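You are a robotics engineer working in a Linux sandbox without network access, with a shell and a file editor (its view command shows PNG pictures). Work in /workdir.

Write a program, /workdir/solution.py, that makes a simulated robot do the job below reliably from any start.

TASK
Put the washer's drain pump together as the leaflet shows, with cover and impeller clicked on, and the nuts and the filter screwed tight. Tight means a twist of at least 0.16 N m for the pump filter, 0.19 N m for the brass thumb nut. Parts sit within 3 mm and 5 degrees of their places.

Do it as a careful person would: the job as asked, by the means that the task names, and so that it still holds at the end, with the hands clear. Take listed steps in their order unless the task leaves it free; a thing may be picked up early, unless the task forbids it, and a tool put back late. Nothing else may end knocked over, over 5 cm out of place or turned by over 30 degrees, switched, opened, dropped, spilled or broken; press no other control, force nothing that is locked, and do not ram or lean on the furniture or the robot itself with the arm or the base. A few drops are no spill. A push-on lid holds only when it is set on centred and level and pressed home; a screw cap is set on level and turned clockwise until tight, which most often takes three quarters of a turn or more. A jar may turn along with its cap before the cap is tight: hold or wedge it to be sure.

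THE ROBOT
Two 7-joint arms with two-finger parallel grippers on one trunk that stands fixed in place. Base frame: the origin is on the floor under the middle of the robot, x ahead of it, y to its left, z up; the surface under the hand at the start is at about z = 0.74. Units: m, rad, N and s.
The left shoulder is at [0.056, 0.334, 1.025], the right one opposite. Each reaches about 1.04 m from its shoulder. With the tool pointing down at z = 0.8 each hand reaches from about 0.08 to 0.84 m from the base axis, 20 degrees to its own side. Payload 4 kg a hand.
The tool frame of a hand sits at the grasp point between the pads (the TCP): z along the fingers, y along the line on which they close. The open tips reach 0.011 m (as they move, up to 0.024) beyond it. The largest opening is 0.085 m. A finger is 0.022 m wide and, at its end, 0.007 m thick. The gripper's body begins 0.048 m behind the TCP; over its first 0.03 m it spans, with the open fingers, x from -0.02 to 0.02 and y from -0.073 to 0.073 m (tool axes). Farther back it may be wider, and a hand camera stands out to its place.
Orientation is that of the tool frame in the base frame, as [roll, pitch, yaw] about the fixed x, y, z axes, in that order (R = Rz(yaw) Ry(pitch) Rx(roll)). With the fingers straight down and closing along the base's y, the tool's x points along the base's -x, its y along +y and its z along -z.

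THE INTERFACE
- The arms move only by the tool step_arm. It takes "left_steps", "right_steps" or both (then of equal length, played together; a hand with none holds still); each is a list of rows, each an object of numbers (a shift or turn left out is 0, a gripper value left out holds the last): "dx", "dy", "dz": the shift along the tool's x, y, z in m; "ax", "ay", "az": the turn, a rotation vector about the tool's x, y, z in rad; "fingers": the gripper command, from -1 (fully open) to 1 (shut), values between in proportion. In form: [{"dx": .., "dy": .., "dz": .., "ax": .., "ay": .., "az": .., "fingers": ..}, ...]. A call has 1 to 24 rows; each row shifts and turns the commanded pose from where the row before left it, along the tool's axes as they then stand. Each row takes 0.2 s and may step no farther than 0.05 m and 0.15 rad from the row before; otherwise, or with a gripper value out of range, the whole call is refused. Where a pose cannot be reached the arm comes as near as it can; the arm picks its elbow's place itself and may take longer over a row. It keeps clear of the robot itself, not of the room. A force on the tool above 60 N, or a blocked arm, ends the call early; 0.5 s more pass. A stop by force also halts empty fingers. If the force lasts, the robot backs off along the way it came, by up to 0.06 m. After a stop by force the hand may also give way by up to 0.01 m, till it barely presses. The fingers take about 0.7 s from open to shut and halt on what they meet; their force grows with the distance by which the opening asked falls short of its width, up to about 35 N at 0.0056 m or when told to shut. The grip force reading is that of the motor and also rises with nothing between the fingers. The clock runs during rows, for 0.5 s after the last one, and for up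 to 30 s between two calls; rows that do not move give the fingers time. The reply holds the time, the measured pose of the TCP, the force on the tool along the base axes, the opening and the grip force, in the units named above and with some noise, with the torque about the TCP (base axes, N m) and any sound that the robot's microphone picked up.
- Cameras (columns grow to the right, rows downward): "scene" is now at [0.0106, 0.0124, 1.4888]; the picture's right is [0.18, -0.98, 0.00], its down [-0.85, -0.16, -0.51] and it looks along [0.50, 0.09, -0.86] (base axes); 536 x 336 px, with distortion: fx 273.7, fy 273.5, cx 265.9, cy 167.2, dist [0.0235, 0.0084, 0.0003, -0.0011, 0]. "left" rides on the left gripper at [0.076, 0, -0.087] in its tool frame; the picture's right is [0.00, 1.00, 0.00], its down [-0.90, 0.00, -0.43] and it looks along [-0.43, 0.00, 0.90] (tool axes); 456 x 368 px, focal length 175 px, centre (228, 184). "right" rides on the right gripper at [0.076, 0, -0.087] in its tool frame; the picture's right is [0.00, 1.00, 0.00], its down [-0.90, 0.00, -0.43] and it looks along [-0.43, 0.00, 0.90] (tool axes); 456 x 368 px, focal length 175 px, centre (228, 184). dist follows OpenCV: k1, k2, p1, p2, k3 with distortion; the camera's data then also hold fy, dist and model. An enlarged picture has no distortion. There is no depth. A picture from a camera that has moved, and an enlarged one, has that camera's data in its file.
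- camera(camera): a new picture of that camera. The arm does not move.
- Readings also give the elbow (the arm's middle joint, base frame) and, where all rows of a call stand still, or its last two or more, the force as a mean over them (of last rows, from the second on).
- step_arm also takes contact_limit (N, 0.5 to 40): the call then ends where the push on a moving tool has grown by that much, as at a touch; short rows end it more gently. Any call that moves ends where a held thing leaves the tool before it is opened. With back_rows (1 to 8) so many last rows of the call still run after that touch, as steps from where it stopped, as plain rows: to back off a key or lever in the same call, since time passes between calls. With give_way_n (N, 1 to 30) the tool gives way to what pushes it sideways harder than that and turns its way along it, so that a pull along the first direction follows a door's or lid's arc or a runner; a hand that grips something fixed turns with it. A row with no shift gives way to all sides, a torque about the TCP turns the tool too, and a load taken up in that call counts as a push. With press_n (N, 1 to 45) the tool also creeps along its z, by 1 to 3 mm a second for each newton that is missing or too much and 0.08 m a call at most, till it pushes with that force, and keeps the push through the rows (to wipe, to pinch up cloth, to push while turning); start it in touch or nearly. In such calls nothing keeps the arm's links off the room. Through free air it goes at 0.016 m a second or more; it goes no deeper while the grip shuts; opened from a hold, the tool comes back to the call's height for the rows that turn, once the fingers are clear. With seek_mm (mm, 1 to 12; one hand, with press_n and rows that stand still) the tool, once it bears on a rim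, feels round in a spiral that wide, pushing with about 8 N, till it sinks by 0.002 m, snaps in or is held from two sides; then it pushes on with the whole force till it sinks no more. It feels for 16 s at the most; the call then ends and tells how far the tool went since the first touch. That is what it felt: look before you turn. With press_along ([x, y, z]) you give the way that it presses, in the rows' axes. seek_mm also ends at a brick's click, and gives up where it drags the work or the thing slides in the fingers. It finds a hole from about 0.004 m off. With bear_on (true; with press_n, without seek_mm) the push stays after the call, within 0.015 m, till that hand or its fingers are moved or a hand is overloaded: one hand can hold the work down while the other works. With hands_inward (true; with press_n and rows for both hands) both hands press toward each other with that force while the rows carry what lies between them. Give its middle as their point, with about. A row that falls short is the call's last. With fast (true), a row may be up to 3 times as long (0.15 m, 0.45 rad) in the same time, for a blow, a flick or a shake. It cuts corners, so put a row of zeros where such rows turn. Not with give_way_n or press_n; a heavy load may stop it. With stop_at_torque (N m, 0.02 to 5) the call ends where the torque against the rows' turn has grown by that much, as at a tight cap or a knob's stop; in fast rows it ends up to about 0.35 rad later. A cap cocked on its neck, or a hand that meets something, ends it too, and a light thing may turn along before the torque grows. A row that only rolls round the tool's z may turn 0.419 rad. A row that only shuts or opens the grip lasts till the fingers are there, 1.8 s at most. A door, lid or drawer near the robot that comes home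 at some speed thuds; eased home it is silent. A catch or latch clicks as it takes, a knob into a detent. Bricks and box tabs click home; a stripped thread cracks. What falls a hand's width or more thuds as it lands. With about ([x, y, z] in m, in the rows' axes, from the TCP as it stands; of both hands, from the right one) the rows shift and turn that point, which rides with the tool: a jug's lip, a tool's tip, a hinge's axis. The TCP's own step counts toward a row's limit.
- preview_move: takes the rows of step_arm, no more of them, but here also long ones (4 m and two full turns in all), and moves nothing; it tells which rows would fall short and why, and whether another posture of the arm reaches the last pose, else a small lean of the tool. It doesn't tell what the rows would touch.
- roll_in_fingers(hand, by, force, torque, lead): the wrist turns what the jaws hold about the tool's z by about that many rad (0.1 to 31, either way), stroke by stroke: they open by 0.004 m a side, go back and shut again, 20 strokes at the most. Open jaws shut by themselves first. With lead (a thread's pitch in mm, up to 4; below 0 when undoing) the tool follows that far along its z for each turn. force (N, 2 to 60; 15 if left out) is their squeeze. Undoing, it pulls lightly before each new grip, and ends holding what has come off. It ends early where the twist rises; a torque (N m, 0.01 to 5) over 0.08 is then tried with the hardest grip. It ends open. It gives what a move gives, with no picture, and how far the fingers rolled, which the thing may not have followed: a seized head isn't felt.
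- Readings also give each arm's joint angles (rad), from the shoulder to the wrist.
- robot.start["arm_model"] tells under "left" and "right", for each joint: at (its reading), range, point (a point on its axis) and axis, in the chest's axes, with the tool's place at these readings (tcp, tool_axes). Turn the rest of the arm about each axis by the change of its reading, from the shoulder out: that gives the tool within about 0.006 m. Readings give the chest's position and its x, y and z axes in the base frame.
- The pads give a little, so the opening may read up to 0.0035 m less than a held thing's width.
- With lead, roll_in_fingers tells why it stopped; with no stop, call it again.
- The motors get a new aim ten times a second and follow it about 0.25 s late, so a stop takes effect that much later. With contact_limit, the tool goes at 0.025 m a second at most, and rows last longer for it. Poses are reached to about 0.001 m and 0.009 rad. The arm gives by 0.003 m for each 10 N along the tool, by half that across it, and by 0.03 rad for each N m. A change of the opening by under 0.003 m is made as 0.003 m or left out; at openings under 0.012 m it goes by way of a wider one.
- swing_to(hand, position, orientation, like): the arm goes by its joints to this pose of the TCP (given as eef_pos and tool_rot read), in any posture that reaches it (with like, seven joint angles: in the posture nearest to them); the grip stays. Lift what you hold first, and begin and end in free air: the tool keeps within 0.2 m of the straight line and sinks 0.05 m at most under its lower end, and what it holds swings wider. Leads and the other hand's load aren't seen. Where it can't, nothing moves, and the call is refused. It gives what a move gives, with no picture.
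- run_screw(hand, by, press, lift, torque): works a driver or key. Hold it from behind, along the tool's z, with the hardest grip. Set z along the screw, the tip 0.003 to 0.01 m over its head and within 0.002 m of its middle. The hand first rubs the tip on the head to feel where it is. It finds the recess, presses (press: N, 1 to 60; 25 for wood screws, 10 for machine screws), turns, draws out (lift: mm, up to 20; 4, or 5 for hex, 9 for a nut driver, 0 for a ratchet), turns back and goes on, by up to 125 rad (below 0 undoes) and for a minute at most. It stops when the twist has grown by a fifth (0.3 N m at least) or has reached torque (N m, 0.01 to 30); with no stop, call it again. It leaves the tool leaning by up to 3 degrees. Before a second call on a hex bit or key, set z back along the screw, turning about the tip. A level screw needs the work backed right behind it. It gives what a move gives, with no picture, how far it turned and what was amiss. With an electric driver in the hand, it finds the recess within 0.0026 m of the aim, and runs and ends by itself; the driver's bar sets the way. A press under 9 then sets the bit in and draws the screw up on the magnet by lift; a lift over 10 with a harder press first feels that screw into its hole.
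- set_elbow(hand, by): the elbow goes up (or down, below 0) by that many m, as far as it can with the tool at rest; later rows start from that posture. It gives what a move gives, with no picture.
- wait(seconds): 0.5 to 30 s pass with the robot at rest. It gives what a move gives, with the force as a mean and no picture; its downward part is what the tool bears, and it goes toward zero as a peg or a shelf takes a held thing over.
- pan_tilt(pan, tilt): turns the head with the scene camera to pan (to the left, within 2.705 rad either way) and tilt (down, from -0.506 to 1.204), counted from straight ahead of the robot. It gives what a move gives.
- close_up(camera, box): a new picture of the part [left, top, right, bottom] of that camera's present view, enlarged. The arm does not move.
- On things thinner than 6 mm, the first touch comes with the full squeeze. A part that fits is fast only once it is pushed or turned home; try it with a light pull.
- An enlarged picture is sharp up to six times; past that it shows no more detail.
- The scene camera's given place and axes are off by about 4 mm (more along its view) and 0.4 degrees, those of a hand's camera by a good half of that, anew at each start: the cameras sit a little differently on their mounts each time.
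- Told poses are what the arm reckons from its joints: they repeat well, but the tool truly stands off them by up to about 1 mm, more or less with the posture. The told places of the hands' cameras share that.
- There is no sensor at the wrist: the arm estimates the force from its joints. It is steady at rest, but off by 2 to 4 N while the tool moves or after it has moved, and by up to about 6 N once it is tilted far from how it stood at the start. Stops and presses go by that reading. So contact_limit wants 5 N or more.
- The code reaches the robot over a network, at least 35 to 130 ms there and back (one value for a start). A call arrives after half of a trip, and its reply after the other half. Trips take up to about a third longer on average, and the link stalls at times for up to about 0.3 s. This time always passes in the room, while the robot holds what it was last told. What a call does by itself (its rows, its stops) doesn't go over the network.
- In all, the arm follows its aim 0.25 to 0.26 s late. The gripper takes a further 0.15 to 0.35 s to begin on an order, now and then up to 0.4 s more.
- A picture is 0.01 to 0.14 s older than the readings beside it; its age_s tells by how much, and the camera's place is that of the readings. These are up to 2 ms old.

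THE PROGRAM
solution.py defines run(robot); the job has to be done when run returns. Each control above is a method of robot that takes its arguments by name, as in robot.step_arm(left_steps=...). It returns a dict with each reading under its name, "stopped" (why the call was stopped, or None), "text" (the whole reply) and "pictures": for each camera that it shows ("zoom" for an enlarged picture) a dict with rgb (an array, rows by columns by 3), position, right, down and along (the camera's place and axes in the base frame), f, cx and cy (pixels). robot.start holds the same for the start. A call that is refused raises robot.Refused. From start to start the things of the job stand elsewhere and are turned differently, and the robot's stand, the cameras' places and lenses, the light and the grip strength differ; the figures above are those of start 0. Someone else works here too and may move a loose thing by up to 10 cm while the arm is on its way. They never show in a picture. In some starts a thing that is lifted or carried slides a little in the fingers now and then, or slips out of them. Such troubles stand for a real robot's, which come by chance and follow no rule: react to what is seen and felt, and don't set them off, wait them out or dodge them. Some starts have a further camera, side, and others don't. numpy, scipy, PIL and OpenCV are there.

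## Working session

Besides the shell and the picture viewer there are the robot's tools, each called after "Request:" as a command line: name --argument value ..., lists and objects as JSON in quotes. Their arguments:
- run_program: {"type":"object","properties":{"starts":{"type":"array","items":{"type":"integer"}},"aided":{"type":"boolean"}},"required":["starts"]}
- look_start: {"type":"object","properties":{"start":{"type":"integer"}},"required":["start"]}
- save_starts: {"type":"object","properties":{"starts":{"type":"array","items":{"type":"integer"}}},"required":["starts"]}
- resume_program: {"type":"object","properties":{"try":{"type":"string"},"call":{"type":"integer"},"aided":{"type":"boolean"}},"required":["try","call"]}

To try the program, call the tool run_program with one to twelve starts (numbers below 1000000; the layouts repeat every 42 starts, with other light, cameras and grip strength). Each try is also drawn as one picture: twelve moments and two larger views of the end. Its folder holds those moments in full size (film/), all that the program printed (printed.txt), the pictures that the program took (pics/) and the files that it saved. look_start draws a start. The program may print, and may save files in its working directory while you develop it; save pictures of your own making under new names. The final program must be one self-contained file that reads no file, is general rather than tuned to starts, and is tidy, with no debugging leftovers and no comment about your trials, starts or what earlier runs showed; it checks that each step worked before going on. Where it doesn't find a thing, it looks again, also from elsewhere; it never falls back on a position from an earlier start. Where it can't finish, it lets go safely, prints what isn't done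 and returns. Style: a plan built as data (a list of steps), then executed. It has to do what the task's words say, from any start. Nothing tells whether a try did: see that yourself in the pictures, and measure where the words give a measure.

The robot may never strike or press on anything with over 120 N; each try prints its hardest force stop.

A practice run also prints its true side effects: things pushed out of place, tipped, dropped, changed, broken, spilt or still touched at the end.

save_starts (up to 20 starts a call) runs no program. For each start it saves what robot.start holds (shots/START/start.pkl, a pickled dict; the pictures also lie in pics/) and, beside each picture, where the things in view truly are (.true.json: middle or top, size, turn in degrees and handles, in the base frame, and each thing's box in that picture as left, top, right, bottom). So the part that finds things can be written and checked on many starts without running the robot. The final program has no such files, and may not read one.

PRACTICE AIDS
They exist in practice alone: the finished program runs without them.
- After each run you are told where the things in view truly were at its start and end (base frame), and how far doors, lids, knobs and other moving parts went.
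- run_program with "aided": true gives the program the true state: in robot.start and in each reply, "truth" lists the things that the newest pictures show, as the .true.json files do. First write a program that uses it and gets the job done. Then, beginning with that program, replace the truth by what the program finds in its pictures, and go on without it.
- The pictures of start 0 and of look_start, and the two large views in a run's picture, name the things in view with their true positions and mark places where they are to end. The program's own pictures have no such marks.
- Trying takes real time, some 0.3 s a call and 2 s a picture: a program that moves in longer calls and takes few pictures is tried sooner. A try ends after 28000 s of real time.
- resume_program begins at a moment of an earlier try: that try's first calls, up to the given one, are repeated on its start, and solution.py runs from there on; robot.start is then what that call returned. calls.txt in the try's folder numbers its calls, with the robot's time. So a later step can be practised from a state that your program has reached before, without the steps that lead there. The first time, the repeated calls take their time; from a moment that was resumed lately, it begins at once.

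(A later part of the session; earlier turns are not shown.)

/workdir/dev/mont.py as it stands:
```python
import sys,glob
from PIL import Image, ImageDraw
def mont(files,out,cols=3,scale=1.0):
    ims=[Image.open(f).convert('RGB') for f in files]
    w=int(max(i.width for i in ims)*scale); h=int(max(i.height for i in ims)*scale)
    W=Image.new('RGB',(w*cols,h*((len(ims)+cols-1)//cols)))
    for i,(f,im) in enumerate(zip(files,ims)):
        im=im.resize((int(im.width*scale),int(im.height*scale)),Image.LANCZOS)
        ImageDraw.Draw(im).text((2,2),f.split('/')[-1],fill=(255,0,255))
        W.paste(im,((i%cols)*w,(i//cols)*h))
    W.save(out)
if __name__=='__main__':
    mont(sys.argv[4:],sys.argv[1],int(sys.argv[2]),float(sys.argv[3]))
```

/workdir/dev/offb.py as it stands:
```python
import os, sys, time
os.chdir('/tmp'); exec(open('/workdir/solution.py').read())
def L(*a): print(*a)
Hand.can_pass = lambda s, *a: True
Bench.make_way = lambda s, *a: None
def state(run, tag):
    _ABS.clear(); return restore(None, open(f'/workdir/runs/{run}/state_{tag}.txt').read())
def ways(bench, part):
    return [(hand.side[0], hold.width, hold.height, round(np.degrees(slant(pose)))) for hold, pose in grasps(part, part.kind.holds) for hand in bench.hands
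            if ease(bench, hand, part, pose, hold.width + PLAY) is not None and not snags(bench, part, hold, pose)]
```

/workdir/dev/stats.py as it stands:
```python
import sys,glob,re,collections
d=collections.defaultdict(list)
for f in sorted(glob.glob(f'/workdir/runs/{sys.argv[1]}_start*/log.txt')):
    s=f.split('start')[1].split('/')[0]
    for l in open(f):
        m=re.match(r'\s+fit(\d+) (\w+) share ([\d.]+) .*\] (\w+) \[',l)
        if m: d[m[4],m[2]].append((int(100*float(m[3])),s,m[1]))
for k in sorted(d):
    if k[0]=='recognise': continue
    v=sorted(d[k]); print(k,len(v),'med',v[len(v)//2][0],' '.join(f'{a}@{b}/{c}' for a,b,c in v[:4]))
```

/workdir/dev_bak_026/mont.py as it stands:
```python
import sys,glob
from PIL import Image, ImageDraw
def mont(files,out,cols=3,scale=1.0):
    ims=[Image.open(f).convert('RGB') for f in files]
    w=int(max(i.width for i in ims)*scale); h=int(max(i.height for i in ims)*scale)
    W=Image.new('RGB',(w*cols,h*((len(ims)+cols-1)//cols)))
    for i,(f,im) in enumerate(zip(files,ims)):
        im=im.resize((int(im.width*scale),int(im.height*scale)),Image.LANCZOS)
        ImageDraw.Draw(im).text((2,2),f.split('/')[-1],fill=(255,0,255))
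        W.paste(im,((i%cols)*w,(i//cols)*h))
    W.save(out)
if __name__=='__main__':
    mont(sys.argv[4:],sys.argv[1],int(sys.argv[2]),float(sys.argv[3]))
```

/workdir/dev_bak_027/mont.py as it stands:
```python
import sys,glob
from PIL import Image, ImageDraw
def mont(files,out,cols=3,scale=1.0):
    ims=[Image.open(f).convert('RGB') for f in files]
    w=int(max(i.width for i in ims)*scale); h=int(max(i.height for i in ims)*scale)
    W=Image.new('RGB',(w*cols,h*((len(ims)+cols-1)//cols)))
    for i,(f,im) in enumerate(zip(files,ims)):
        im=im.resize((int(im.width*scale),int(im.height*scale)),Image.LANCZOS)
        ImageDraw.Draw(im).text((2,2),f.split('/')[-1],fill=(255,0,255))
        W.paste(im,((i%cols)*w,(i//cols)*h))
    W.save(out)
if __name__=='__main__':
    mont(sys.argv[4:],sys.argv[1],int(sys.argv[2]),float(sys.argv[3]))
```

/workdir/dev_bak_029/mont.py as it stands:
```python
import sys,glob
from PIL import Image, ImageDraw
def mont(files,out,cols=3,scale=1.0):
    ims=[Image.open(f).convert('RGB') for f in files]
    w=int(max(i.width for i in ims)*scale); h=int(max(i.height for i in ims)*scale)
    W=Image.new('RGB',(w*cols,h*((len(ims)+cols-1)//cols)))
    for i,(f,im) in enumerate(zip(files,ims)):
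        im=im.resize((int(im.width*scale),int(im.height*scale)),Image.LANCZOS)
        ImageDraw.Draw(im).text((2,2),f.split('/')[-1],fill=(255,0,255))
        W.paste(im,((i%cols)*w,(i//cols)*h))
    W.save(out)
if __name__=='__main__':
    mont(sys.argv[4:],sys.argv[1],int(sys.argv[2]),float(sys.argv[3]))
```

```bash
cd /workdir; grep -E "aim magnet" runs/029_start*/log.txt | cut -c10-140 | grep -E "8\.8|start12"; grep -n -B9 -A14 "lower False" runs/029_start14/log.txt | cut -c1-190
```

```text
start12/log.txt:   aim magnet rotor true-prior [-1.5  0.9  0.1] tilt 0 vs 0 true-fit [-6.4 -0.3  9.1] tilt 0 vs 0
start12/log.txt:   aim magnet rotor true-prior [-6.2 -0.7  8.8] tilt 1 vs 0 true-fit [-2.1 -1.2  1.3] tilt 1 vs 0
start12/log.txt:   aim magnet rotor true-prior [-2.6 -0.9  1.4] tilt 1 vs 0 true-fit [-2.4 -1.   1.5] tilt 1 vs 0
174-   fit44 impeller share 0.91 at [648.9 120.7  89.1] rot [-0.1  0.2 58.7] moved [-1.6  1.2 -0.5] aim [91, 82, 91, 88, 92] 0.3s
175-   aim impeller true-prior [-2.3 -1.  -1.1] tilt 0 vs 0 true-fit [-0.7 -2.3 -1.6] tilt 0 vs 0
176-#170 t234 step_ l n1  p[651.1 117.5 115. ] h-75 f[0.3 2.  1.9] tz-0.060 g28.8/42 j[-0.5  0.4  1.2  0.8] 
177-   fit45 body share 0.81 at [648.8 117.7  -0.1] rot [-0.1  0.  -0.1] moved [ 0.3 -0.3  0. ] sight_pump [81, 81, 81, 81, 81] 0.9s
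178-   fit46 impeller share 0.93 at [649.5 118.5  87. ] rot [-0.1  0.3 58.8] moved [ 0.6 -0.1  0.2] aim [92, 92, 92, 92, 89] 0.4s
179-   aim impeller true-prior [-0.8 -2.4 -1.9] tilt 0 vs 0 true-fit [-1.1 -1.8 -1.7] tilt 0 vs 0
180-#173 t236 step_ l n1  p[650. 116. 115.] h-75 f[-0.8  1.7  0.7] tz0.020 g28.8/42 j[-0.5  0.4  1.2  0.7] 
181-#174 t238 step_ l n6 {'contact_limit': 8} p[650.4 116.5 106.2] h-75 f[-0.2  0.4  0.8] tz0.000 g28.8/42 j[-0.5  0.4  1.2  0.7] stopped in row 6 (left hand): TOUCH
182-#175 t250 step_ l n5 {'press_n': 12, 'seek_mm': 3} p[648.5 115.6  95.8] h-75 f[0.4 1.6 1.8] tz0.000 g28.8/42 j[-0.5  0.4  1.1  0.7] the left tool went since the first touch: [-0.0024, -0
183:   lower False [-1.9 -1.1 -4.1]
184-#176 t251 step_ l n1  p[648.2 115.4 116.6] h-75 f[0.5 0.4 0.1] tz-0.060 g28.8/42 j[-0.5  0.4  1.1  0.7] 
185-   fit47 body share 0.82 at [648.6 117.6  -0.2] rot [-0.1  0.  -0. ] moved [-0.2 -0.  -0.2] sight_pump [82, 82, 81, 82, 82] 1.0s
186-   fit48 impeller share 0.77 at [648.  116.5  89.3] rot [-2.3 -1.7 58.8] moved [0.1 0.6 0.8] aim [77, 77, 76, 77, 75] 0.3s
187-   aim impeller true-prior [-0.4 -1.8 -3.1] tilt 3 vs 3 true-fit [ 0.1 -1.5 -2.3] tilt 3 vs 3
188-#179 t254 step_ l n1  p[650.4 115.6 114. ] h-75 f[-0.6 -1.8  0.7] tz0.020 g28.8/42 j[-0.5  0.4  1.2  0.7] 
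189-#180 t256 step_ l n6 {'contact_limit': 8} p[650.3 116.5  97. ] h-75 f[-1.1 -1.3  1.8] tz0.090 g28.8/42 j[-0.4  0.4  1.2  0.7] 
190-   lower True [ 0.3  0.4 -1.9]
191-#181 t258 step_ l n1  p[650.3 116.6  97.2] h-75 f[-1.3 -0.7  2.6] tz0.050 g35.5/0 j[-0.4  0.4  1.2  0.7] 
192-#182 t258 step_ l n1  p[650.4 115.8 127.4] h-75 f[0.6 1.5 0.5] tz0.080 g35.3/0 j[-0.5  0.4  1.3  0.8] 
193-   fit49 impeller share 0.97 at [648.9 117.7  70.3] rot [ 0.1  0.1 58.6] moved [ 0.3 -0.  -1.4] inspect [97, 97, 97, 97] 0.3s
194-   inspect impeller -0.4 [ 0.3 -0. ]
195-#184 t260 step_ l n1  p[650.8 116.  127.7] h-75 f[ 0.5 -1.   1.4] tz0.060 g0.0/30 j[-0.5  0.4  1.3  0.8] 
196-#185 t263 step_ l n12  p[650.1 118.2 137.5] h0 f[-0.2  0.7 -0.6] tz0.030 g0.0/30 j[-0.2  0.1  1.3 -0.4] 
197-   fit50 body share 0.83 at [650.1 119.6  -0.3] rot [-0.1 -0.  -0.1] moved [ 1.5  1.9 -0.1] sight_pump [82, 82, 46, 82, 39] 1.0s
```

Request:
run_program --starts '[10,12,17,18,19,0,1,2,4,7]' --aided true

```text
start 10: the program ran to its end; ended at 1141 s after 700 calls; force stops 0; side effects: none; picture: runs/030_start10/film.png
truly, at the start (base frame, m): magnet rotor middle [0.709, 0.25, 0.767], turned 22.0 degrees; shaft guide middle [0.62, 0.157, 0.748], turned 78.0 degrees; seal ring middle [0.509, -0.075, 0.744], turned -96.0 degrees; pump housing middle [0.7, -0.318, 0.776], turned -47.0 degrees; coil cover middle [0.723, -0.098, 0.751], turned -70.0 degrees; impeller middle [0.427, 0.292, 0.748], turned 64.0 degrees; pump filter middle [0.722, 0.018, 0.766], turned -96.0 degrees; brass thumb nut middle [0.447, 0.003, 0.747], turned -23.0 degrees; brass thumb nut middle [0.538, -0.145, 0.747], turned -172.0 degrees
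truly, at the end (base frame, m): magnet rotor middle [0.65, 0.02, 0.795], turned 8.0 degrees; shaft guide middle [0.65, 0.02, 0.802], turned 32.0 degrees; seal ring middle [0.65, 0.02, 0.804], turned -128.0 degrees; pump housing middle [0.65, 0.02, 0.845], turned -90.0 degrees; coil cover middle [0.594, 0.02, 0.777], turned -90.0 degrees; impeller middle [0.65, 0.02, 0.819], turned -45.0 degrees; pump filter middle [0.65, 0.02, 0.87], turned 151.0 degrees; brass thumb nut middle [0.65, -0.047, 0.822], turned -17.0 degrees; brass thumb nut middle [0.65, 0.087, 0.822], turned -48.0 degrees
The pump is put together.

start 12: the program ran to its end; ended at 1030 s after 662 calls; force stops 0; side effects: none; picture: runs/030_start12/film.png
truly, at the start (base frame, m): magnet rotor middle [0.591, 0.02, 0.767], turned 45.0 degrees; shaft guide middle [0.7, 0.379, 0.748], turned -160.0 degrees; seal ring middle [0.508, 0.326, 0.744], turned -26.0 degrees; pump housing middle [0.708, -0.044, 0.776], turned 78.0 degrees; coil cover middle [0.516, 0.186, 0.751], turned -93.0 degrees; impeller middle [0.582, 0.409, 0.748], turned -49.0 degrees; pump filter middle [0.565, -0.179, 0.766], turned -2.0 degrees; brass thumb nut middle [0.466, 0.083, 0.747], turned -20.0 degrees; brass thumb nut middle [0.531, -0.01, 0.747], turned 64.0 degrees
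truly, at the end (base frame, m): magnet rotor middle [0.65, 0.17, 0.795], turned 45.0 degrees; shaft guide middle [0.65, 0.17, 0.802], turned 90.0 degrees; seal ring middle [0.65, 0.17, 0.804], turned -87.0 degrees; pump housing middle [0.65, 0.17, 0.845], turned -90.0 degrees; coil cover middle [0.594, 0.17, 0.777], turned -90.0 degrees; impeller middle [0.65, 0.17, 0.819], turned -90.0 degrees; pump filter middle [0.65, 0.17, 0.87], turned 76.0 degrees; brass thumb nut middle [0.65, 0.103, 0.822], turned -58.0 degrees; brass thumb nut middle [0.65, 0.237, 0.822], turned 80.0 degrees
The pump is put together.

start 17: the program ran to its end; ended at 471 s after 445 calls; force stops 0; side effects: none; picture: runs/030_start17/film.png
truly, at the start (base frame, m): magnet rotor middle [0.538, -0.134, 0.767], turned 94.0 degrees; shaft guide middle [0.479, 0.17, 0.748], turned 138.0 degrees; seal ring middle [0.462, 0.086, 0.744], turned 162.0 degrees; pump housing middle [0.727, -0.18, 0.776], turned 148.0 degrees; coil cover middle [0.524, -0.025, 0.751], turned 130.0 degrees; impeller middle [0.716, 0.234, 0.748], turned 63.0 degrees; pump filter middle [0.555, -0.285, 0.766], turned -154.0 degrees; brass thumb nut middle [0.558, 0.043, 0.747], turned 38.0 degrees; brass thumb nut middle [0.591, -0.161, 0.747], turned -108.0 degrees
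truly, at the end (base frame, m): magnet rotor middle [0.538, -0.134, 0.767], turned 94.0 degrees; shaft guide middle [0.479, 0.17, 0.748], turned 138.0 degrees; seal ring middle [0.462, 0.086, 0.744], turned 162.0 degrees; pump housing middle [0.727, -0.18, 0.776], turned 148.0 degrees; coil cover middle [0.524, -0.025, 0.751], turned 130.0 degrees; impeller middle [0.716, 0.234, 0.748], turned 63.0 degrees; pump filter middle [0.555, -0.285, 0.766], turned -154.0 degrees; brass thumb nut middle [0.558, 0.043, 0.747], turned 38.0 degrees; brass thumb nut middle [0.591, -0.161, 0.747], turned -108.0 degrees
Once more, as the pump body is nowhere to be seen.
Once more, as the pump body is nowhere to be seen.
Once more, as the pump body is nowhere to be seen.
Once more, as the pump body is nowhere to be seen.
Once more, as the pump body is nowhere to be seen.
Once more, as the pump body is nowhere to be seen.
Stopped, as the coil cover could not be fitted. Not done: coil cover, magnet rotor, shaft guide, impeller, seal ring, pump housing

start 18: the program ran to its end; ended at 974 s after 438 calls; force stops 0; side effects: none; picture: runs/030_start18/film.png
truly, at the start (base frame, m): magnet rotor middle [0.375, 0.264, 0.767], turned 47.0 degrees; shaft guide middle [0.541, 0.329, 0.748], turned 79.0 degrees; seal ring middle [0.683, 0.258, 0.744], turned 66.0 degrees; pump housing middle [0.61, -0.129, 0.776], turned -101.0 degrees; coil cover middle [0.4, 0.119, 0.751], turned -177.0 degrees; impeller middle [0.66, 0.403, 0.748], turned -54.0 degrees; pump filter middle [0.333, -0.053, 0.766], turned -35.0 degrees; brass thumb nut middle [0.449, 0.226, 0.747], turned 176.0 degrees; brass thumb nut middle [0.472, 0.022, 0.747], turned 77.0 degrees
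truly, at the end (base frame, m): magnet rotor middle [0.6, 0.12, 0.795], turned 92.0 degrees; shaft guide middle [0.6, 0.12, 0.802], turned 79.0 degrees; seal ring middle [0.6, 0.12, 0.804], turned 85.0 degrees; pump housing middle [0.611, -0.124, 0.776], turned -105.0 degrees; coil cover middle [0.544, 0.12, 0.777], turned 90.0 degrees; impeller middle [0.6, 0.12, 0.819], turned -138.0 degrees; pump filter middle [0.333, -0.053, 0.766], turned -35.0 degrees; brass thumb nut middle [0.449, 0.226, 0.747], turned 176.0 degrees; brass thumb nut middle [0.472, 0.022, 0.747], turned 77.0 degrees
Once more, as the coil cover is not where it was.
Once more, as the fingers missed the pump housing.
Once more, as the fingers met something beside the pump housing.
Once more, as the fingers missed the pump housing.
Once more, as the fingers missed the pump housing.
Once more, as the fingers missed the pump housing.
Once more, as the pump housing is not seen to sit right.
Stopped, as the pump housing could not be fitted. Not done: pump housing, brass thumb nut, brass thumb nut, pump filter.

start 19: the program ran to its end; ended at 1573 s after 1005 calls; force stops 0; side effects: none; picture: runs/030_start19/film.png
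truly, at the start (base frame, m): magnet rotor middle [0.514, -0.213, 0.767], turned -22.0 degrees; shaft guide middle [0.689, 0.153, 0.748], turned 49.0 degrees; seal ring middle [0.401, 0.172, 0.744], turned -63.0 degrees; pump housing middle [0.612, -0.275, 0.776], turned 70.0 degrees; coil cover middle [0.342, 0.038, 0.751], turned -170.0 degrees; impeller middle [0.727, 0.07, 0.748], turned -42.0 degrees; pump filter middle [0.695, -0.07, 0.766], turned -38.0 degrees; brass thumb nut middle [0.428, -0.3, 0.747], turned -36.0 degrees; brass thumb nut middle [0.402, 0.005, 0.747], turned -141.0 degrees
truly, at the end (base frame, m): magnet rotor middle [0.6, -0.03, 0.795], turned -22.0 degrees; shaft guide middle [0.6, -0.03, 0.802], turned 112.0 degrees; seal ring middle [0.6, -0.03, 0.804], turned -97.0 degrees; pump housing middle [0.6, -0.03, 0.845], turned -90.0 degrees; coil cover middle [0.544, -0.03, 0.777], turned 90.0 degrees; impeller middle [0.6, -0.03, 0.819], turned 135.0 degrees; pump filter middle [0.19, -0.455, 0.764], turned -129.0 degrees; brass thumb nut middle [0.6, -0.097, 0.822], turned -46.0 degrees; brass thumb nut middle [0.6, 0.037, 0.822], turned -152.0 degrees
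Once more, as the left hand was stopped: stopped in row 14 (left hand): the held thing left the tool; the commanded pose is now th
Once more, as the right hand was stopped: stopped in row 5 (right hand): the held thing left the tool; the commanded pose is now t
Once more, as the pump filter is not where it was put.
Once more, as the right hand was stopped: stopped in row 13 (right hand): the held thing left the tool; the commanded pose is now 
Once more, as the pump filter is not where it was put.
Once more, as the pump filter is not seen to sit right.
Once more, as the pump filter is not seen to sit right.
Once more, as the pump filter is not seen to sit right.
Stopped, as the pump filter could not be fitted. Not done: pump filter.

start 0: the program ran to its end; ended at 1113 s after 724 calls; force stops 0; side effects: none; picture: runs/030_start0/film.png
truly, at the start (base frame, m): magnet rotor middle [0.456, 0.262, 0.767], turned -42.0 degrees; shaft guide middle [0.395, 0.022, 0.748], turned 156.0 degrees; seal ring middle [0.727, 0.061, 0.744], turned 28.0 degrees; pump housing middle [0.661, -0.126, 0.776], turned -109.0 degrees; coil cover middle [0.415, -0.09, 0.751], turned -98.0 degrees; impeller middle [0.526, 0.276, 0.748], turned -65.0 degrees; pump filter middle [0.34, -0.18, 0.766], turned -39.0 degrees; brass thumb nut middle [0.537, 0.154, 0.747], turned -53.0 degrees; brass thumb nut middle [0.445, 0.081, 0.747], turned -172.0 degrees
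truly, at the end (base frame, m): magnet rotor middle [0.6, 0.02, 0.795], turned -57.0 degrees; shaft guide middle [0.6, 0.02, 0.802], turned -143.0 degrees; seal ring middle [0.6, 0.02, 0.804], turned 72.0 degrees; pump housing middle [0.6, 0.021, 0.845], turned -90.0 degrees; coil cover middle [0.544, 0.02, 0.777], turned -90.0 degrees; impeller middle [0.6, 0.02, 0.819], turned -30.0 degrees; pump filter middle [0.6, 0.021, 0.87], turned 135.0 degrees; brass thumb nut middle [0.6, 0.087, 0.822], turned -104.0 degrees; brass thumb nut middle [0.6, -0.047, 0.822], turned -146.0 degrees
Once more, as the left hand was stopped: stopped in row 4 (left hand): the held thing left the tool; the commanded pose is now the
Once more, as the right hand was stopped: stopped in row 4 (right hand): the held thing left the tool; the commanded pose is now t
The pump is put together.

start 1: the program ran to its end; ended at 1041 s after 669 calls; force stops 0; side effects: none; picture: runs/030_start1/film.png
truly, at the start (base frame, m): magnet rotor middle [0.403, 0.325, 0.767], turned -40.0 degrees; shaft guide middle [0.483, 0.268, 0.748], turned 151.0 degrees; seal ring middle [0.454, 0.184, 0.744], turned 112.0 degrees; pump housing middle [0.682, -0.103, 0.776], turned 91.0 degrees; coil cover middle [0.411, 0.088, 0.751], turned 120.0 degrees; impeller middle [0.628, 0.233, 0.748], turned -118.0 degrees; pump filter middle [0.457, -0.029, 0.766], turned 54.0 degrees; brass thumb nut middle [0.769, -0.24, 0.747], turned -149.0 degrees; brass thumb nut middle [0.484, 0.099, 0.747], turned 97.0 degrees
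truly, at the end (base frame, m): magnet rotor middle [0.6, 0.07, 0.795], turned -71.0 degrees; shaft guide middle [0.6, 0.07, 0.802], turned 151.0 degrees; seal ring middle [0.6, 0.07, 0.804], turned 62.0 degrees; pump housing middle [0.601, 0.071, 0.845], turned -90.0 degrees; coil cover middle [0.544, 0.07, 0.777], turned 90.0 degrees; impeller middle [0.6, 0.07, 0.819], turned -120.0 degrees; pump filter middle [0.601, 0.071, 0.87], turned 166.0 degrees; brass thumb nut middle [0.6, 0.003, 0.822], turned -179.0 degrees; brass thumb nut middle [0.6, 0.137, 0.822], turned 12.0 degrees
Once more, as the coil cover is not where it was.
The pump is put together.

start 2: the program ran to its end; ended at 1146 s after 746 calls; force stops 0; side effects: none; picture: runs/030_start2/film.png
truly, at the start (base frame, m): magnet rotor middle [0.615, 0.171, 0.767], turned 29.0 degrees; shaft guide middle [0.762, -0.011, 0.748], turned -157.0 degrees; seal ring middle [0.486, 0.102, 0.744], turned -139.0 degrees; pump housing middle [0.559, -0.31, 0.776], turned -109.0 degrees; coil cover middle [0.735, 0.207, 0.751], turned -115.0 degrees; impeller middle [0.775, 0.07, 0.748], turned 33.0 degrees; pump filter middle [0.51, -0.084, 0.766], turned 54.0 degrees; brass thumb nut middle [0.616, 0.123, 0.747], turned -5.0 degrees; brass thumb nut middle [0.73, -0.172, 0.747], turned -158.0 degrees
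truly, at the end (base frame, m): magnet rotor middle [0.65, 0.02, 0.795], turned 44.0 degrees; shaft guide middle [0.65, 0.02, 0.802], turned -96.0 degrees; seal ring middle [0.65, 0.02, 0.804], turned 146.0 degrees; pump housing middle [0.65, 0.02, 0.845], turned -90.0 degrees; coil cover middle [0.594, 0.02, 0.777], turned -90.0 degrees; impeller middle [0.65, 0.02, 0.819], turned 15.0 degrees; pump filter middle [0.65, 0.02, 0.87], turned 136.0 degrees; brass thumb nut middle [0.65, 0.087, 0.822], turned -36.0 degrees; brass thumb nut middle [0.65, -0.047, 0.822], turned -109.0 degrees
The pump is put together.

start 4: the program ran to its end; ended at 1148 s after 781 calls; force stops 0; side effects: none; picture: runs/030_start4/film.png
truly, at the start (base frame, m): magnet rotor middle [0.682, 0.372, 0.767], turned 120.0 degrees; shaft guide middle [0.684, -0.019, 0.748], turned -16.0 degrees; seal ring middle [0.716, 0.259, 0.744], turned 40.0 degrees; pump housing middle [0.641, -0.147, 0.776], turned -96.0 degrees; coil cover middle [0.457, 0.075, 0.751], turned 127.0 degrees; impeller middle [0.501, 0.2, 0.748], turned -134.0 degrees; pump filter middle [0.502, -0.184, 0.766], turned 174.0 degrees; brass thumb nut middle [0.713, 0.142, 0.747], turned 151.0 degrees; brass thumb nut middle [0.56, 0.192, 0.747], turned -150.0 degrees
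truly, at the end (base frame, m): magnet rotor middle [0.6, 0.07, 0.795], turned -165.0 degrees; shaft guide middle [0.6, 0.07, 0.802], turned 149.0 degrees; seal ring middle [0.6, 0.07, 0.804], turned 50.0 degrees; pump housing middle [0.6, 0.07, 0.845], turned -90.0 degrees; coil cover middle [0.544, 0.07, 0.777], turned 90.0 degrees; impeller middle [0.6, 0.07, 0.819], turned 165.0 degrees; pump filter middle [0.6, 0.07, 0.87], turned -91.0 degrees; brass thumb nut middle [0.6, 0.137, 0.822], turned 174.0 degrees; brass thumb nut middle [0.6, 0.003, 0.822], turned 125.0 degrees
Once more, as the coil cover is not where it was.
The pump is put together.

start 7: the program ran to its end; ended at 1216 s after 754 calls; force stops 0; side effects: none; picture: runs/030_start7/film.png
truly, at the start (base frame, m): magnet rotor middle [0.644, 0.097, 0.767], turned 152.0 degrees; shaft guide middle [0.536, 0.008, 0.748], turned -123.0 degrees; seal ring middle [0.607, 0.231, 0.744], turned -174.0 degrees; pump housing middle [0.694, -0.337, 0.776], turned -71.0 degrees; coil cover middle [0.473, -0.126, 0.751], turned 4.0 degrees; impeller middle [0.704, 0.209, 0.748], turned -64.0 degrees; pump filter middle [0.712, -0.194, 0.766], turned -105.0 degrees; brass thumb nut middle [0.41, -0.059, 0.747], turned 127.0 degrees; brass thumb nut middle [0.462, -0.066, 0.747], turned -121.0 degrees
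truly, at the end (base frame, m): magnet rotor middle [0.65, -0.08, 0.795], turned -150.0 degrees; shaft guide middle [0.65, -0.08, 0.802], turned -50.0 degrees; seal ring middle [0.65, -0.079, 0.804], turned 86.0 degrees; pump housing middle [0.65, -0.08, 0.845], turned -90.0 degrees; coil cover middle [0.594, -0.08, 0.777], turned -90.0 degrees; impeller middle [0.65, -0.08, 0.819], turned 90.0 degrees; pump filter middle [0.65, -0.08, 0.87], turned -133.0 degrees; brass thumb nut middle [0.65, -0.147, 0.822], turned 129.0 degrees; brass thumb nut middle [0.65, -0.013, 0.822], turned -62.0 degrees
Once more, as the left hand was stopped: stopped in row 18 (left hand): the held thing left the tool; the commanded pose is now th
Once more, as the pump filter is not where it was put.
The pump is put together.
```

```bash
cd /workdir; echo == 17; grep -E "fit|pads" runs/030_start17/log.txt | head -14 | cut -c1-170; echo == 18;  grep -E "housing|^>>|pads" runs/030_start18/log.txt | cut -c1-190 | head -30; echo == 19; grep -E "filter|^>>|thud" runs/030_start19/log.txt | cut -c1-190 | head -44; ls runs/030_start17/pics | head -12
```

```text
== 17
   pads 1.00 [ 0.  -0.3 -0.2]
   fit1 cover share 1.00 at [525.1 -24.6   0.8] rot [ 0.  -0.  40.4] moved [-0.9 -0.6  0.8] recognise [99, 31] 0.0s
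   fit2 impeller share 0.93 at [715.8 233.7   0. ] rot [ 0.  -0.  62.9] moved [-0.2 -0.3  0. ] recognise [93] 0.0s
   fit3 rotor share 0.30 at [703.4 -94.6   0. ] rot [-0.  0. -0.] moved [-0.1 -0.5  0. ] recognise [30, 28, 21, 18] 0.1s
   fit4 rotor share 0.26 at [733.   -7.6   0.1] rot [-0.  0. -0.] moved [-5.4 -5.5  0.1] recognise [21, 20, 25, 21] 0.1s
   fit5 rotor share 0.19 at [694.2 -60.7   0. ] rot [-0.  0. -0.] moved [-0.1  0.8  0. ] recognise [18, 21, 17, 15] 0.1s
   fit6 nut share 0.77 at [ 591.6 -161.7    0.3] rot [-0. -0. -0.] moved [0.5 0.3 0.3] recognise [76, 39] 0.0s
   fit7 nut share 0.93 at [557.7  43.    0.2] rot [ 0. -0.  0.] moved [ 0.6 -0.1  0.2] recognise [92, 37] 0.0s
   pads 1.00 [ 0.2 -0.3  0.7]
   fit8 housing share 0.91 at [ 727.  -180.3   -0. ] rot [   0.     0.1 -122. ] moved [-1.   0.7 -0. ] recognise [90, 81, 48, 48] 0.2s
   fit9 filter share 0.89 at [ 524.7 -300.    18.9] rot [-18.2  77.5  22. ] moved [-3.4  1.5 -0.5] recognise [88, 88, 84, 79] 0.9s
   fit10 rotor share 0.27 at [732.6  54.5   0. ] rot [ 0.  0. -0.] moved [0. 0. 0.] recognise [27, 21, 21, 20] 0.1s
   fit11 rotor share 0.90 at [ 537.3 -133.9   -0.1] rot [-0.  0. -0.] moved [ 0.4 -0.4 -0.1] recognise [89] 0.0s
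   fit12 ring share 0.96 at [461.7  85.7  -0. ] rot [-0. -0.  0.] moved [-0.3 -0.3 -0. ] recognise [96, 25] 0.1s
== 18
   pads 1.00 [0.2 0.2 0.2]
   pads 1.00 [-0.1 -0.1  0.3]
   fit6 housing share 0.86 at [ 609.6 -127.2   -0.3] rot [  0.1   0.1 -11.1] moved [-1.4  0.8 -0.3] recognise [86, 76, 41, 42] 0.2s
>> Once more, as the coil cover is not where it was.
   fit16 housing share 0.87 at [ 610.  -127.2   -0.4] rot [  0.1   0.1 -11.1] moved [-1.   1.8 -0.4] recognise [86, 76, 45, 43] 0.3s
   choose pump housing tilt 0 None 0s
   choose pump housing tilt 0 right 56 slant 0 -> 0 goal tilt 0 8s
   fit46 housing share 0.69 at [ 610.4 -127.1   -0. ] rot [ -0.    0.1 -11.1] moved [0.4 0.1 0.4] take [69] 0.1s
>> Once more, as the fingers missed the pump housing.
   fit48 housing share 0.86 at [ 610.4 -126.    -0.3] rot [  0.    0.1 -10.7] moved [ 0.4  0.  -0.3] recognise [86, 74, 41, 43] 0.3s
   fallen51 housing share 0.23 spot [ 610.4 -126. ] x1 at [ 594.8 -137.5   64.9] tilt 119 true-fit [-10.9  -8.  -11.4] tilt 0 vs 119 29s
   fallen52 housing share 0.27 spot [632. -54.] x1 at [635.2 -67.1  49.2] tilt 91 true-fit [-61.1 -59.6 -12.3] tilt 0 vs 91 32s
   fallen53 housing share 0.87 spot [ 596. -174.] x1 at [ 610.5 -126.6   -0.6] tilt 0 true-fit [-0.6 -1.4  0.6] tilt 0 vs 0 33s
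   choose pump housing tilt 0 None 0s
   choose pump housing tilt 0 right 56 slant 0 -> 0 goal tilt 0 8s
   fit54 housing share 0.72 at [ 610.4 -125.8   -0.3] rot [ -0.1   0.1 -10.6] moved [-0.3 -0.2  0. ] take [72] 0.1s
>> Once more, as the fingers met something beside the pump housing.
   fit56 housing share 0.85 at [ 609.8 -125.9   -0.3] rot [  0.    0.1 -10.9] moved [-0.2  0.1 -0.3] recognise [85, 75, 42, 44] 0.3s
   fallen59 housing share 0.23 spot [ 609.9 -125.9] x1 at [629.6 -81.9  85.3] tilt 91 true-fit [ 16.1 -40.2 -48.7] tilt 0 vs 91 28s
   fallen60 housing share 0.20 spot [634. -52.] x1 at [ 611.1 -105.8   69.3] tilt 123 true-fit [  2.6 -51.2 -13.8] tilt 0 vs 123 33s
   fallen61 housing share 0.86 spot [ 596. -174.] x1 at [ 610.4 -126.3   -0.2] tilt 0 true-fit [-0.4 -0.7  0.2] tilt 0 vs 0 33s
   choose pump housing tilt 0 None 0s
   choose pump housing tilt 0 right 56 slant 0 -> 0 goal tilt 0 8s
   fit62 housing share 0.71 at [ 610.  -125.8   -0.2] rot [ -0.    0.1 -10.9] moved [ 0.6 -0.5  0.1] take [71, 34] 0.2s
>> Once more, as the fingers missed the pump housing.
   fit64 housing share 0.87 at [ 610.3 -125.    -0.3] rot [  0.    0.1 -12.8] moved [ 0.3  1.  -0.3] recognise [78, 86, 45, 41] 0.2s
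   fallen67 housing share 0.22 spot [ 610.3 -125.1] x1 at [ 595.2 -135.3   65.1] tilt 120 true-fit [-11.3  -7.6 -11. ] tilt 0 vs 120 33s
   fallen68 housing share 0.23 spot [636. -52.] x1 at [637.8 -52.5  79.1] tilt 86 true-fit [  7.7 -67.8 -45.3] tilt 0 vs 86 29s
   fallen69 housing share 0.63 spot [ 592. -172.] x1 at [ 610.7 -125.3   -2.8] tilt 0 true-fit [-0.8 -0.4  2.8] tilt 0 vs 0 28s
   choose pump housing tilt 0 None 0s
== 19
   fit2 filter share 0.82 at [678.2 -99.6  19.3] rot [-82.8  -3.8 -55. ] moved [-1.1 -0.5 -0.1] recognise [81, 80, 43, 47] 0.9s
   fit6 filter share 0.90 at [ 678.5 -100.    18.7] rot [ 0.4 92.5 97.1] moved [-0.4  0.3 -0.7] recognise [90, 90, 88, 89] 1.0s
#100 t135 step_ l n17  p[445.6 -52.8 117.5] h-58 f[-0.6 -1.9  0.8] tz0.030 g0.0/28 j[-0.4  0.3  0.3  0. ] heard: thud | stopped in row 14 (left hand): the held thing left the tool
>> Once more, as the left hand was stopped: stopped in row 14 (left hand): the held thing left the tool; the commanded pose is now the measured one.
   fit26 filter share 0.82 at [678.3 -99.5  19. ] rot [-82.8  -3.9 -55. ] moved [-1.4  0.4 -0.4] recognise [82, 81, 46, 46] 1.0s
   fit28 filter share 0.91 at [678.3 -99.7  18.7] rot [ 0.5 92.5 97. ] moved [-0.6  0.6 -0.7] recognise [90, 90, 89, 89] 1.0s
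>> Once more, as the right hand was stopped: stopped in row 5 (right hand): the held thing left the tool; the commanded pose is now the measured one.
   fit46 filter share 0.81 at [678.2 -99.3  19.3] rot [-82.8  -3.8 -55. ] moved [-1.5  0.6 -0.1] recognise [80, 81, 41, 42] 0.9s
   fit48 filter share 0.92 at [ 678.4 -100.    18.8] rot [ 0.5 92.5 97.1] moved [-0.5  0.3 -0.6] recognise [91, 91, 90, 90] 1.0s
   choose pump filter tilt 79 None 0s
   choose pump filter tilt 79 None 1s
   choose pump filter tilt 79 None 1s
   choose pump filter tilt 79 right 39.5 slant 0 -> 59 goal tilt 20 2s
   fit71 filter share 0.79 at [677.5 -99.1  19.1] rot [ 0.8 92.3 96.7] moved [ 0.1 -0.2  0.3] take [79] 0.3s
#689 t1081 swing r n0  p[ 400.2 -300.1  259.9] h0 f[ 1.4  0.5 -0.7] tz0.090 g53.3/0 j[-0.3  0.   1.1 -0.1] heard: thud
   fallen72 filter share 0.01 spot [414.9   1.7] x1 at [425.7 -15.2  41.9] tilt 111 true-fit [  74.8 -391.6   -3.3] tilt 79 vs 111 13s
   fallen73 filter share 0.29 spot [708. -58.] x1 at [699.  -49.1  25.1] tilt 83 true-fit [-132.3 -350.8   -3.2] tilt 79 vs 83 14s
   fallen74 filter share 0.20 spot [ 684. -100.] x1 at [675.5 -73.   71.2] tilt 168 true-fit [-143.3 -332.1  -11. ] tilt 79 vs 168 14s
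   fallen75 filter share 0.29 spot [704. -22.] x1 at [698.6 -43.8  26.6] tilt 83 true-fit [-131.8 -355.4   -4.6] tilt 79 vs 83 14s
>> Once more, as the pump filter is not where it was put.
   fit76 filter share 0.82 at [ 511.6 -371.6   18.9] rot [84.5 -1.6 65.4] moved [ 0.1 -0.8 -0.5] recognise [77, 78, 82, 81] 1.2s
   fallen77 filter share 0.92 spot [ 527.4 -391.6] x1 at [ 511.3 -371.5   18.6] tilt 78 true-fit [-0.6  0.3  0.4] tilt 79 vs 78 14s
   choose pump filter tilt 79 right 57.8 slant 24 -> 55 goal tilt 0 1s
   fit78 filter share 0.85 at [ 511.  -372.    19.1] rot [84.4 -0.3 64.5] moved [-0.3 -0.6  0.2] take [85] 0.3s
#743 t1222 step_ r n18  p[ 574.9 -142.4  215.2] h-15 f[-0.1  1.1 -0.1] tz-0.110 g0.0/17 j[ 0.1  0.1  0.2 -0.7] heard: thud | stopped in row 13 (right hand): the held thing left the tool
>> Once more, as the right hand was stopped: stopped in row 13 (right hand): the held thing left the tool; the commanded pose is now the measured one.
   fit79 filter share 0.87 at [ 628.5 -184.9   18.3] rot [63.  51.8 44.6] moved [ 0.6  2.7 -1.1] recognise [87, 86, 86, 86] 1.2s
   fallen80 filter share 0.88 spot [ 651.8 -195.2] x1 at [ 628.6 -184.7   19. ] tilt 78 true-fit [-1.  -0.5 -0.1] tilt 79 vs 78 13s
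   choose pump filter tilt 79 None 0s
   choose pump filter tilt 79 right 39.5 slant 19 -> 66 goal tilt 0 1s
   fit81 filter share 0.75 at [ 628.5 -185.4   19.5] rot [63.8 50.7 46.2] moved [-0.1 -0.7  0.6] take [74] 0.3s
#781 t1298 swing r n0  p[ 400.  -300.2  260.1] h0 f[ 1.9  0.9 -1.4] tz0.040 g56.4/0 j[-0.3  0.   1.1 -0.1] heard: thud
   fallen82 filter share 0.02 spot [415.3  -0.2] x1 at [426.3  15.2  38.9] tilt 105 true-fit [-270.1 -465.4   -6. ] tilt 74 vs 105 13s
   fallen83 filter share 0.06 spot [ 668. -202.] x1 at [ 659.9 -184.6   59.9] tilt 126 true-fit [-453.9 -292.6  -15.5] tilt 74 vs 126 11s
   fallen84 filter share 0.25 spot [ 626. -178.] x1 at [ 620.  -173.3   26.4] tilt 63 true-fit [-429.5 -312.   -18.2] tilt 74 vs 63 11s
>> Once more, as the pump filter is not where it was put.
   fit86 filter share 0.27 at [599.8 -30.9  93.8] rot [-1.  -0.7 42.1] moved [ -0.8  -0.7 -10. ] inspect [19, 17, 15, 13, 26] 0.3s
   inspect pump filter None [-1.4  0.6]
   fit88 filter share 0.21 at [600.4 -29.8  98.8] rot [-0.3 -0.4  0.7] moved [-0.2  0.1 -5. ] inspect [21, 15, 23, 14, 21] 0.3s
   inspect pump filter None [-1.4  0.3]
>> Once more, as the pump filter is not seen to sit right.
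   fit90 filter share 0.20 at [600.3 -30.1  98.1] rot [-0.5 -0.4 -0.4] moved [-0.2 -0.  -5.7] inspect [20, 17, 13, 12, 21] 0.3s
   inspect pump filter None [0.1 0.2]
   fit92 filter share 0.25 at [599.4 -30.6  94.2] rot [-1.1  0.  99.9] moved [-1.1 -0.7 -9.6] inspect [18, 14, 12, 21, 24] 0.3s
000_left.json
000_left.png
000_right.json
000_right.png
000_scene.json
000_scene.png
000_side.json
000_side.png
007_zoom.json
007_zoom.png
008_zoom.json
008_zoom.png
```

```bash
cd /workdir; grep -n -A12 "fit46 housing" runs/030_start18/log.txt | cut -c1-200; python3 dev/mont.py /tmp/m.png 4 0.75 runs/030_start17/pics/008_zoom.png runs/030_start17/pics/009_zoom.png runs/030_start18/fallen051*.jpg runs/030_start18/fit046*.jpg runs/030_start17/pics/000_scene.png
```

```text
188:   fit46 housing share 0.69 at [ 610.4 -127.1   -0. ] rot [ -0.    0.1 -11.1] moved [0.4 0.1 0.4] take [69] 0.1s
189-#179 t246 step_ r n1  p[ 610.7 -127.1  102.9] h4 f[0.  0.8 0.2] tz-0.030 g70.6/0 j[-0.2  0.1  1.1 -0.4] 
190-#180 t250 step_ r n19 {'contact_limit': 8} p[ 610.8 -127.2   29.4] h4 f[ 0.3 -0.4  4.8] tz0.080 g70.9/1 j[-0.2  0.2  0.9 -0.4] 
191-#181 t251 step_ r n1  p[ 610.8 -127.2   29.4] h4 f[ 0.5 -0.6  4.6] tz0.090 g70.9/1 j[-0.2  0.2  0.9 -0.4] 
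192-#182 t252 step_ r n1  p[ 611.  -127.2   29.1] h4 f[-0.5 -1.3  8. ] tz0.080 g71.3/3 j[-0.1  0.2  0.9 -0.4] 
193-#183 t253 step_ r n1  p[ 611.4 -126.8   28.7] h4 f[-0.6 -1.8  9.9] tz0.170 g71.6/12 j[-0.2  0.2  0.9 -0.4] 
194-#184 t254 step_ r n1  p[ 611.6 -126.3   28.9] h4 f[-1.  -1.6 11.8] tz-0.140 g71.3/31 j[-0.2  0.2  0.9 -0.4] 
195->> Once more, as the fingers missed the pump housing.
196-#185 t256 step_ r n1  p[ 611.4 -125.4   27.8] h4 f[ 0.  -0.6  1.4] tz-0.040 g83.5/0 j[-0.2  0.2  0.9 -0.4] 
197-#186 t258 step_ r n3  p[ 610.1 -125.4  118. ] h4 f[ 1.3  0.9 -0.1] tz-0.040 g83.5/0 j[-0.2  0.1  1.1 -0.4] 
198-#187 t261 step_ r n9  p[ 399.4 -300.2  255. ] h4 f[1.1 0.8 1. ] tz-0.010 g83.5/0 j[-0.2  0.   1.1 -0. ] 
199-#188 t262 swing r n0  p[ 400.6 -300.   260.1] h0 f[-0.4  0.4 -0.9] tz0.000 g83.5/0 j[-0.2  0.   1.1 -0.1] 
200-#189 t264 step_ l n1  p[380.2 429.8 260. ] h-0 f[ 1.8 -0.9 -0.9] tz-0.030 g28.1/0 j[ 0.  -0.   1.1  0.3] 
```

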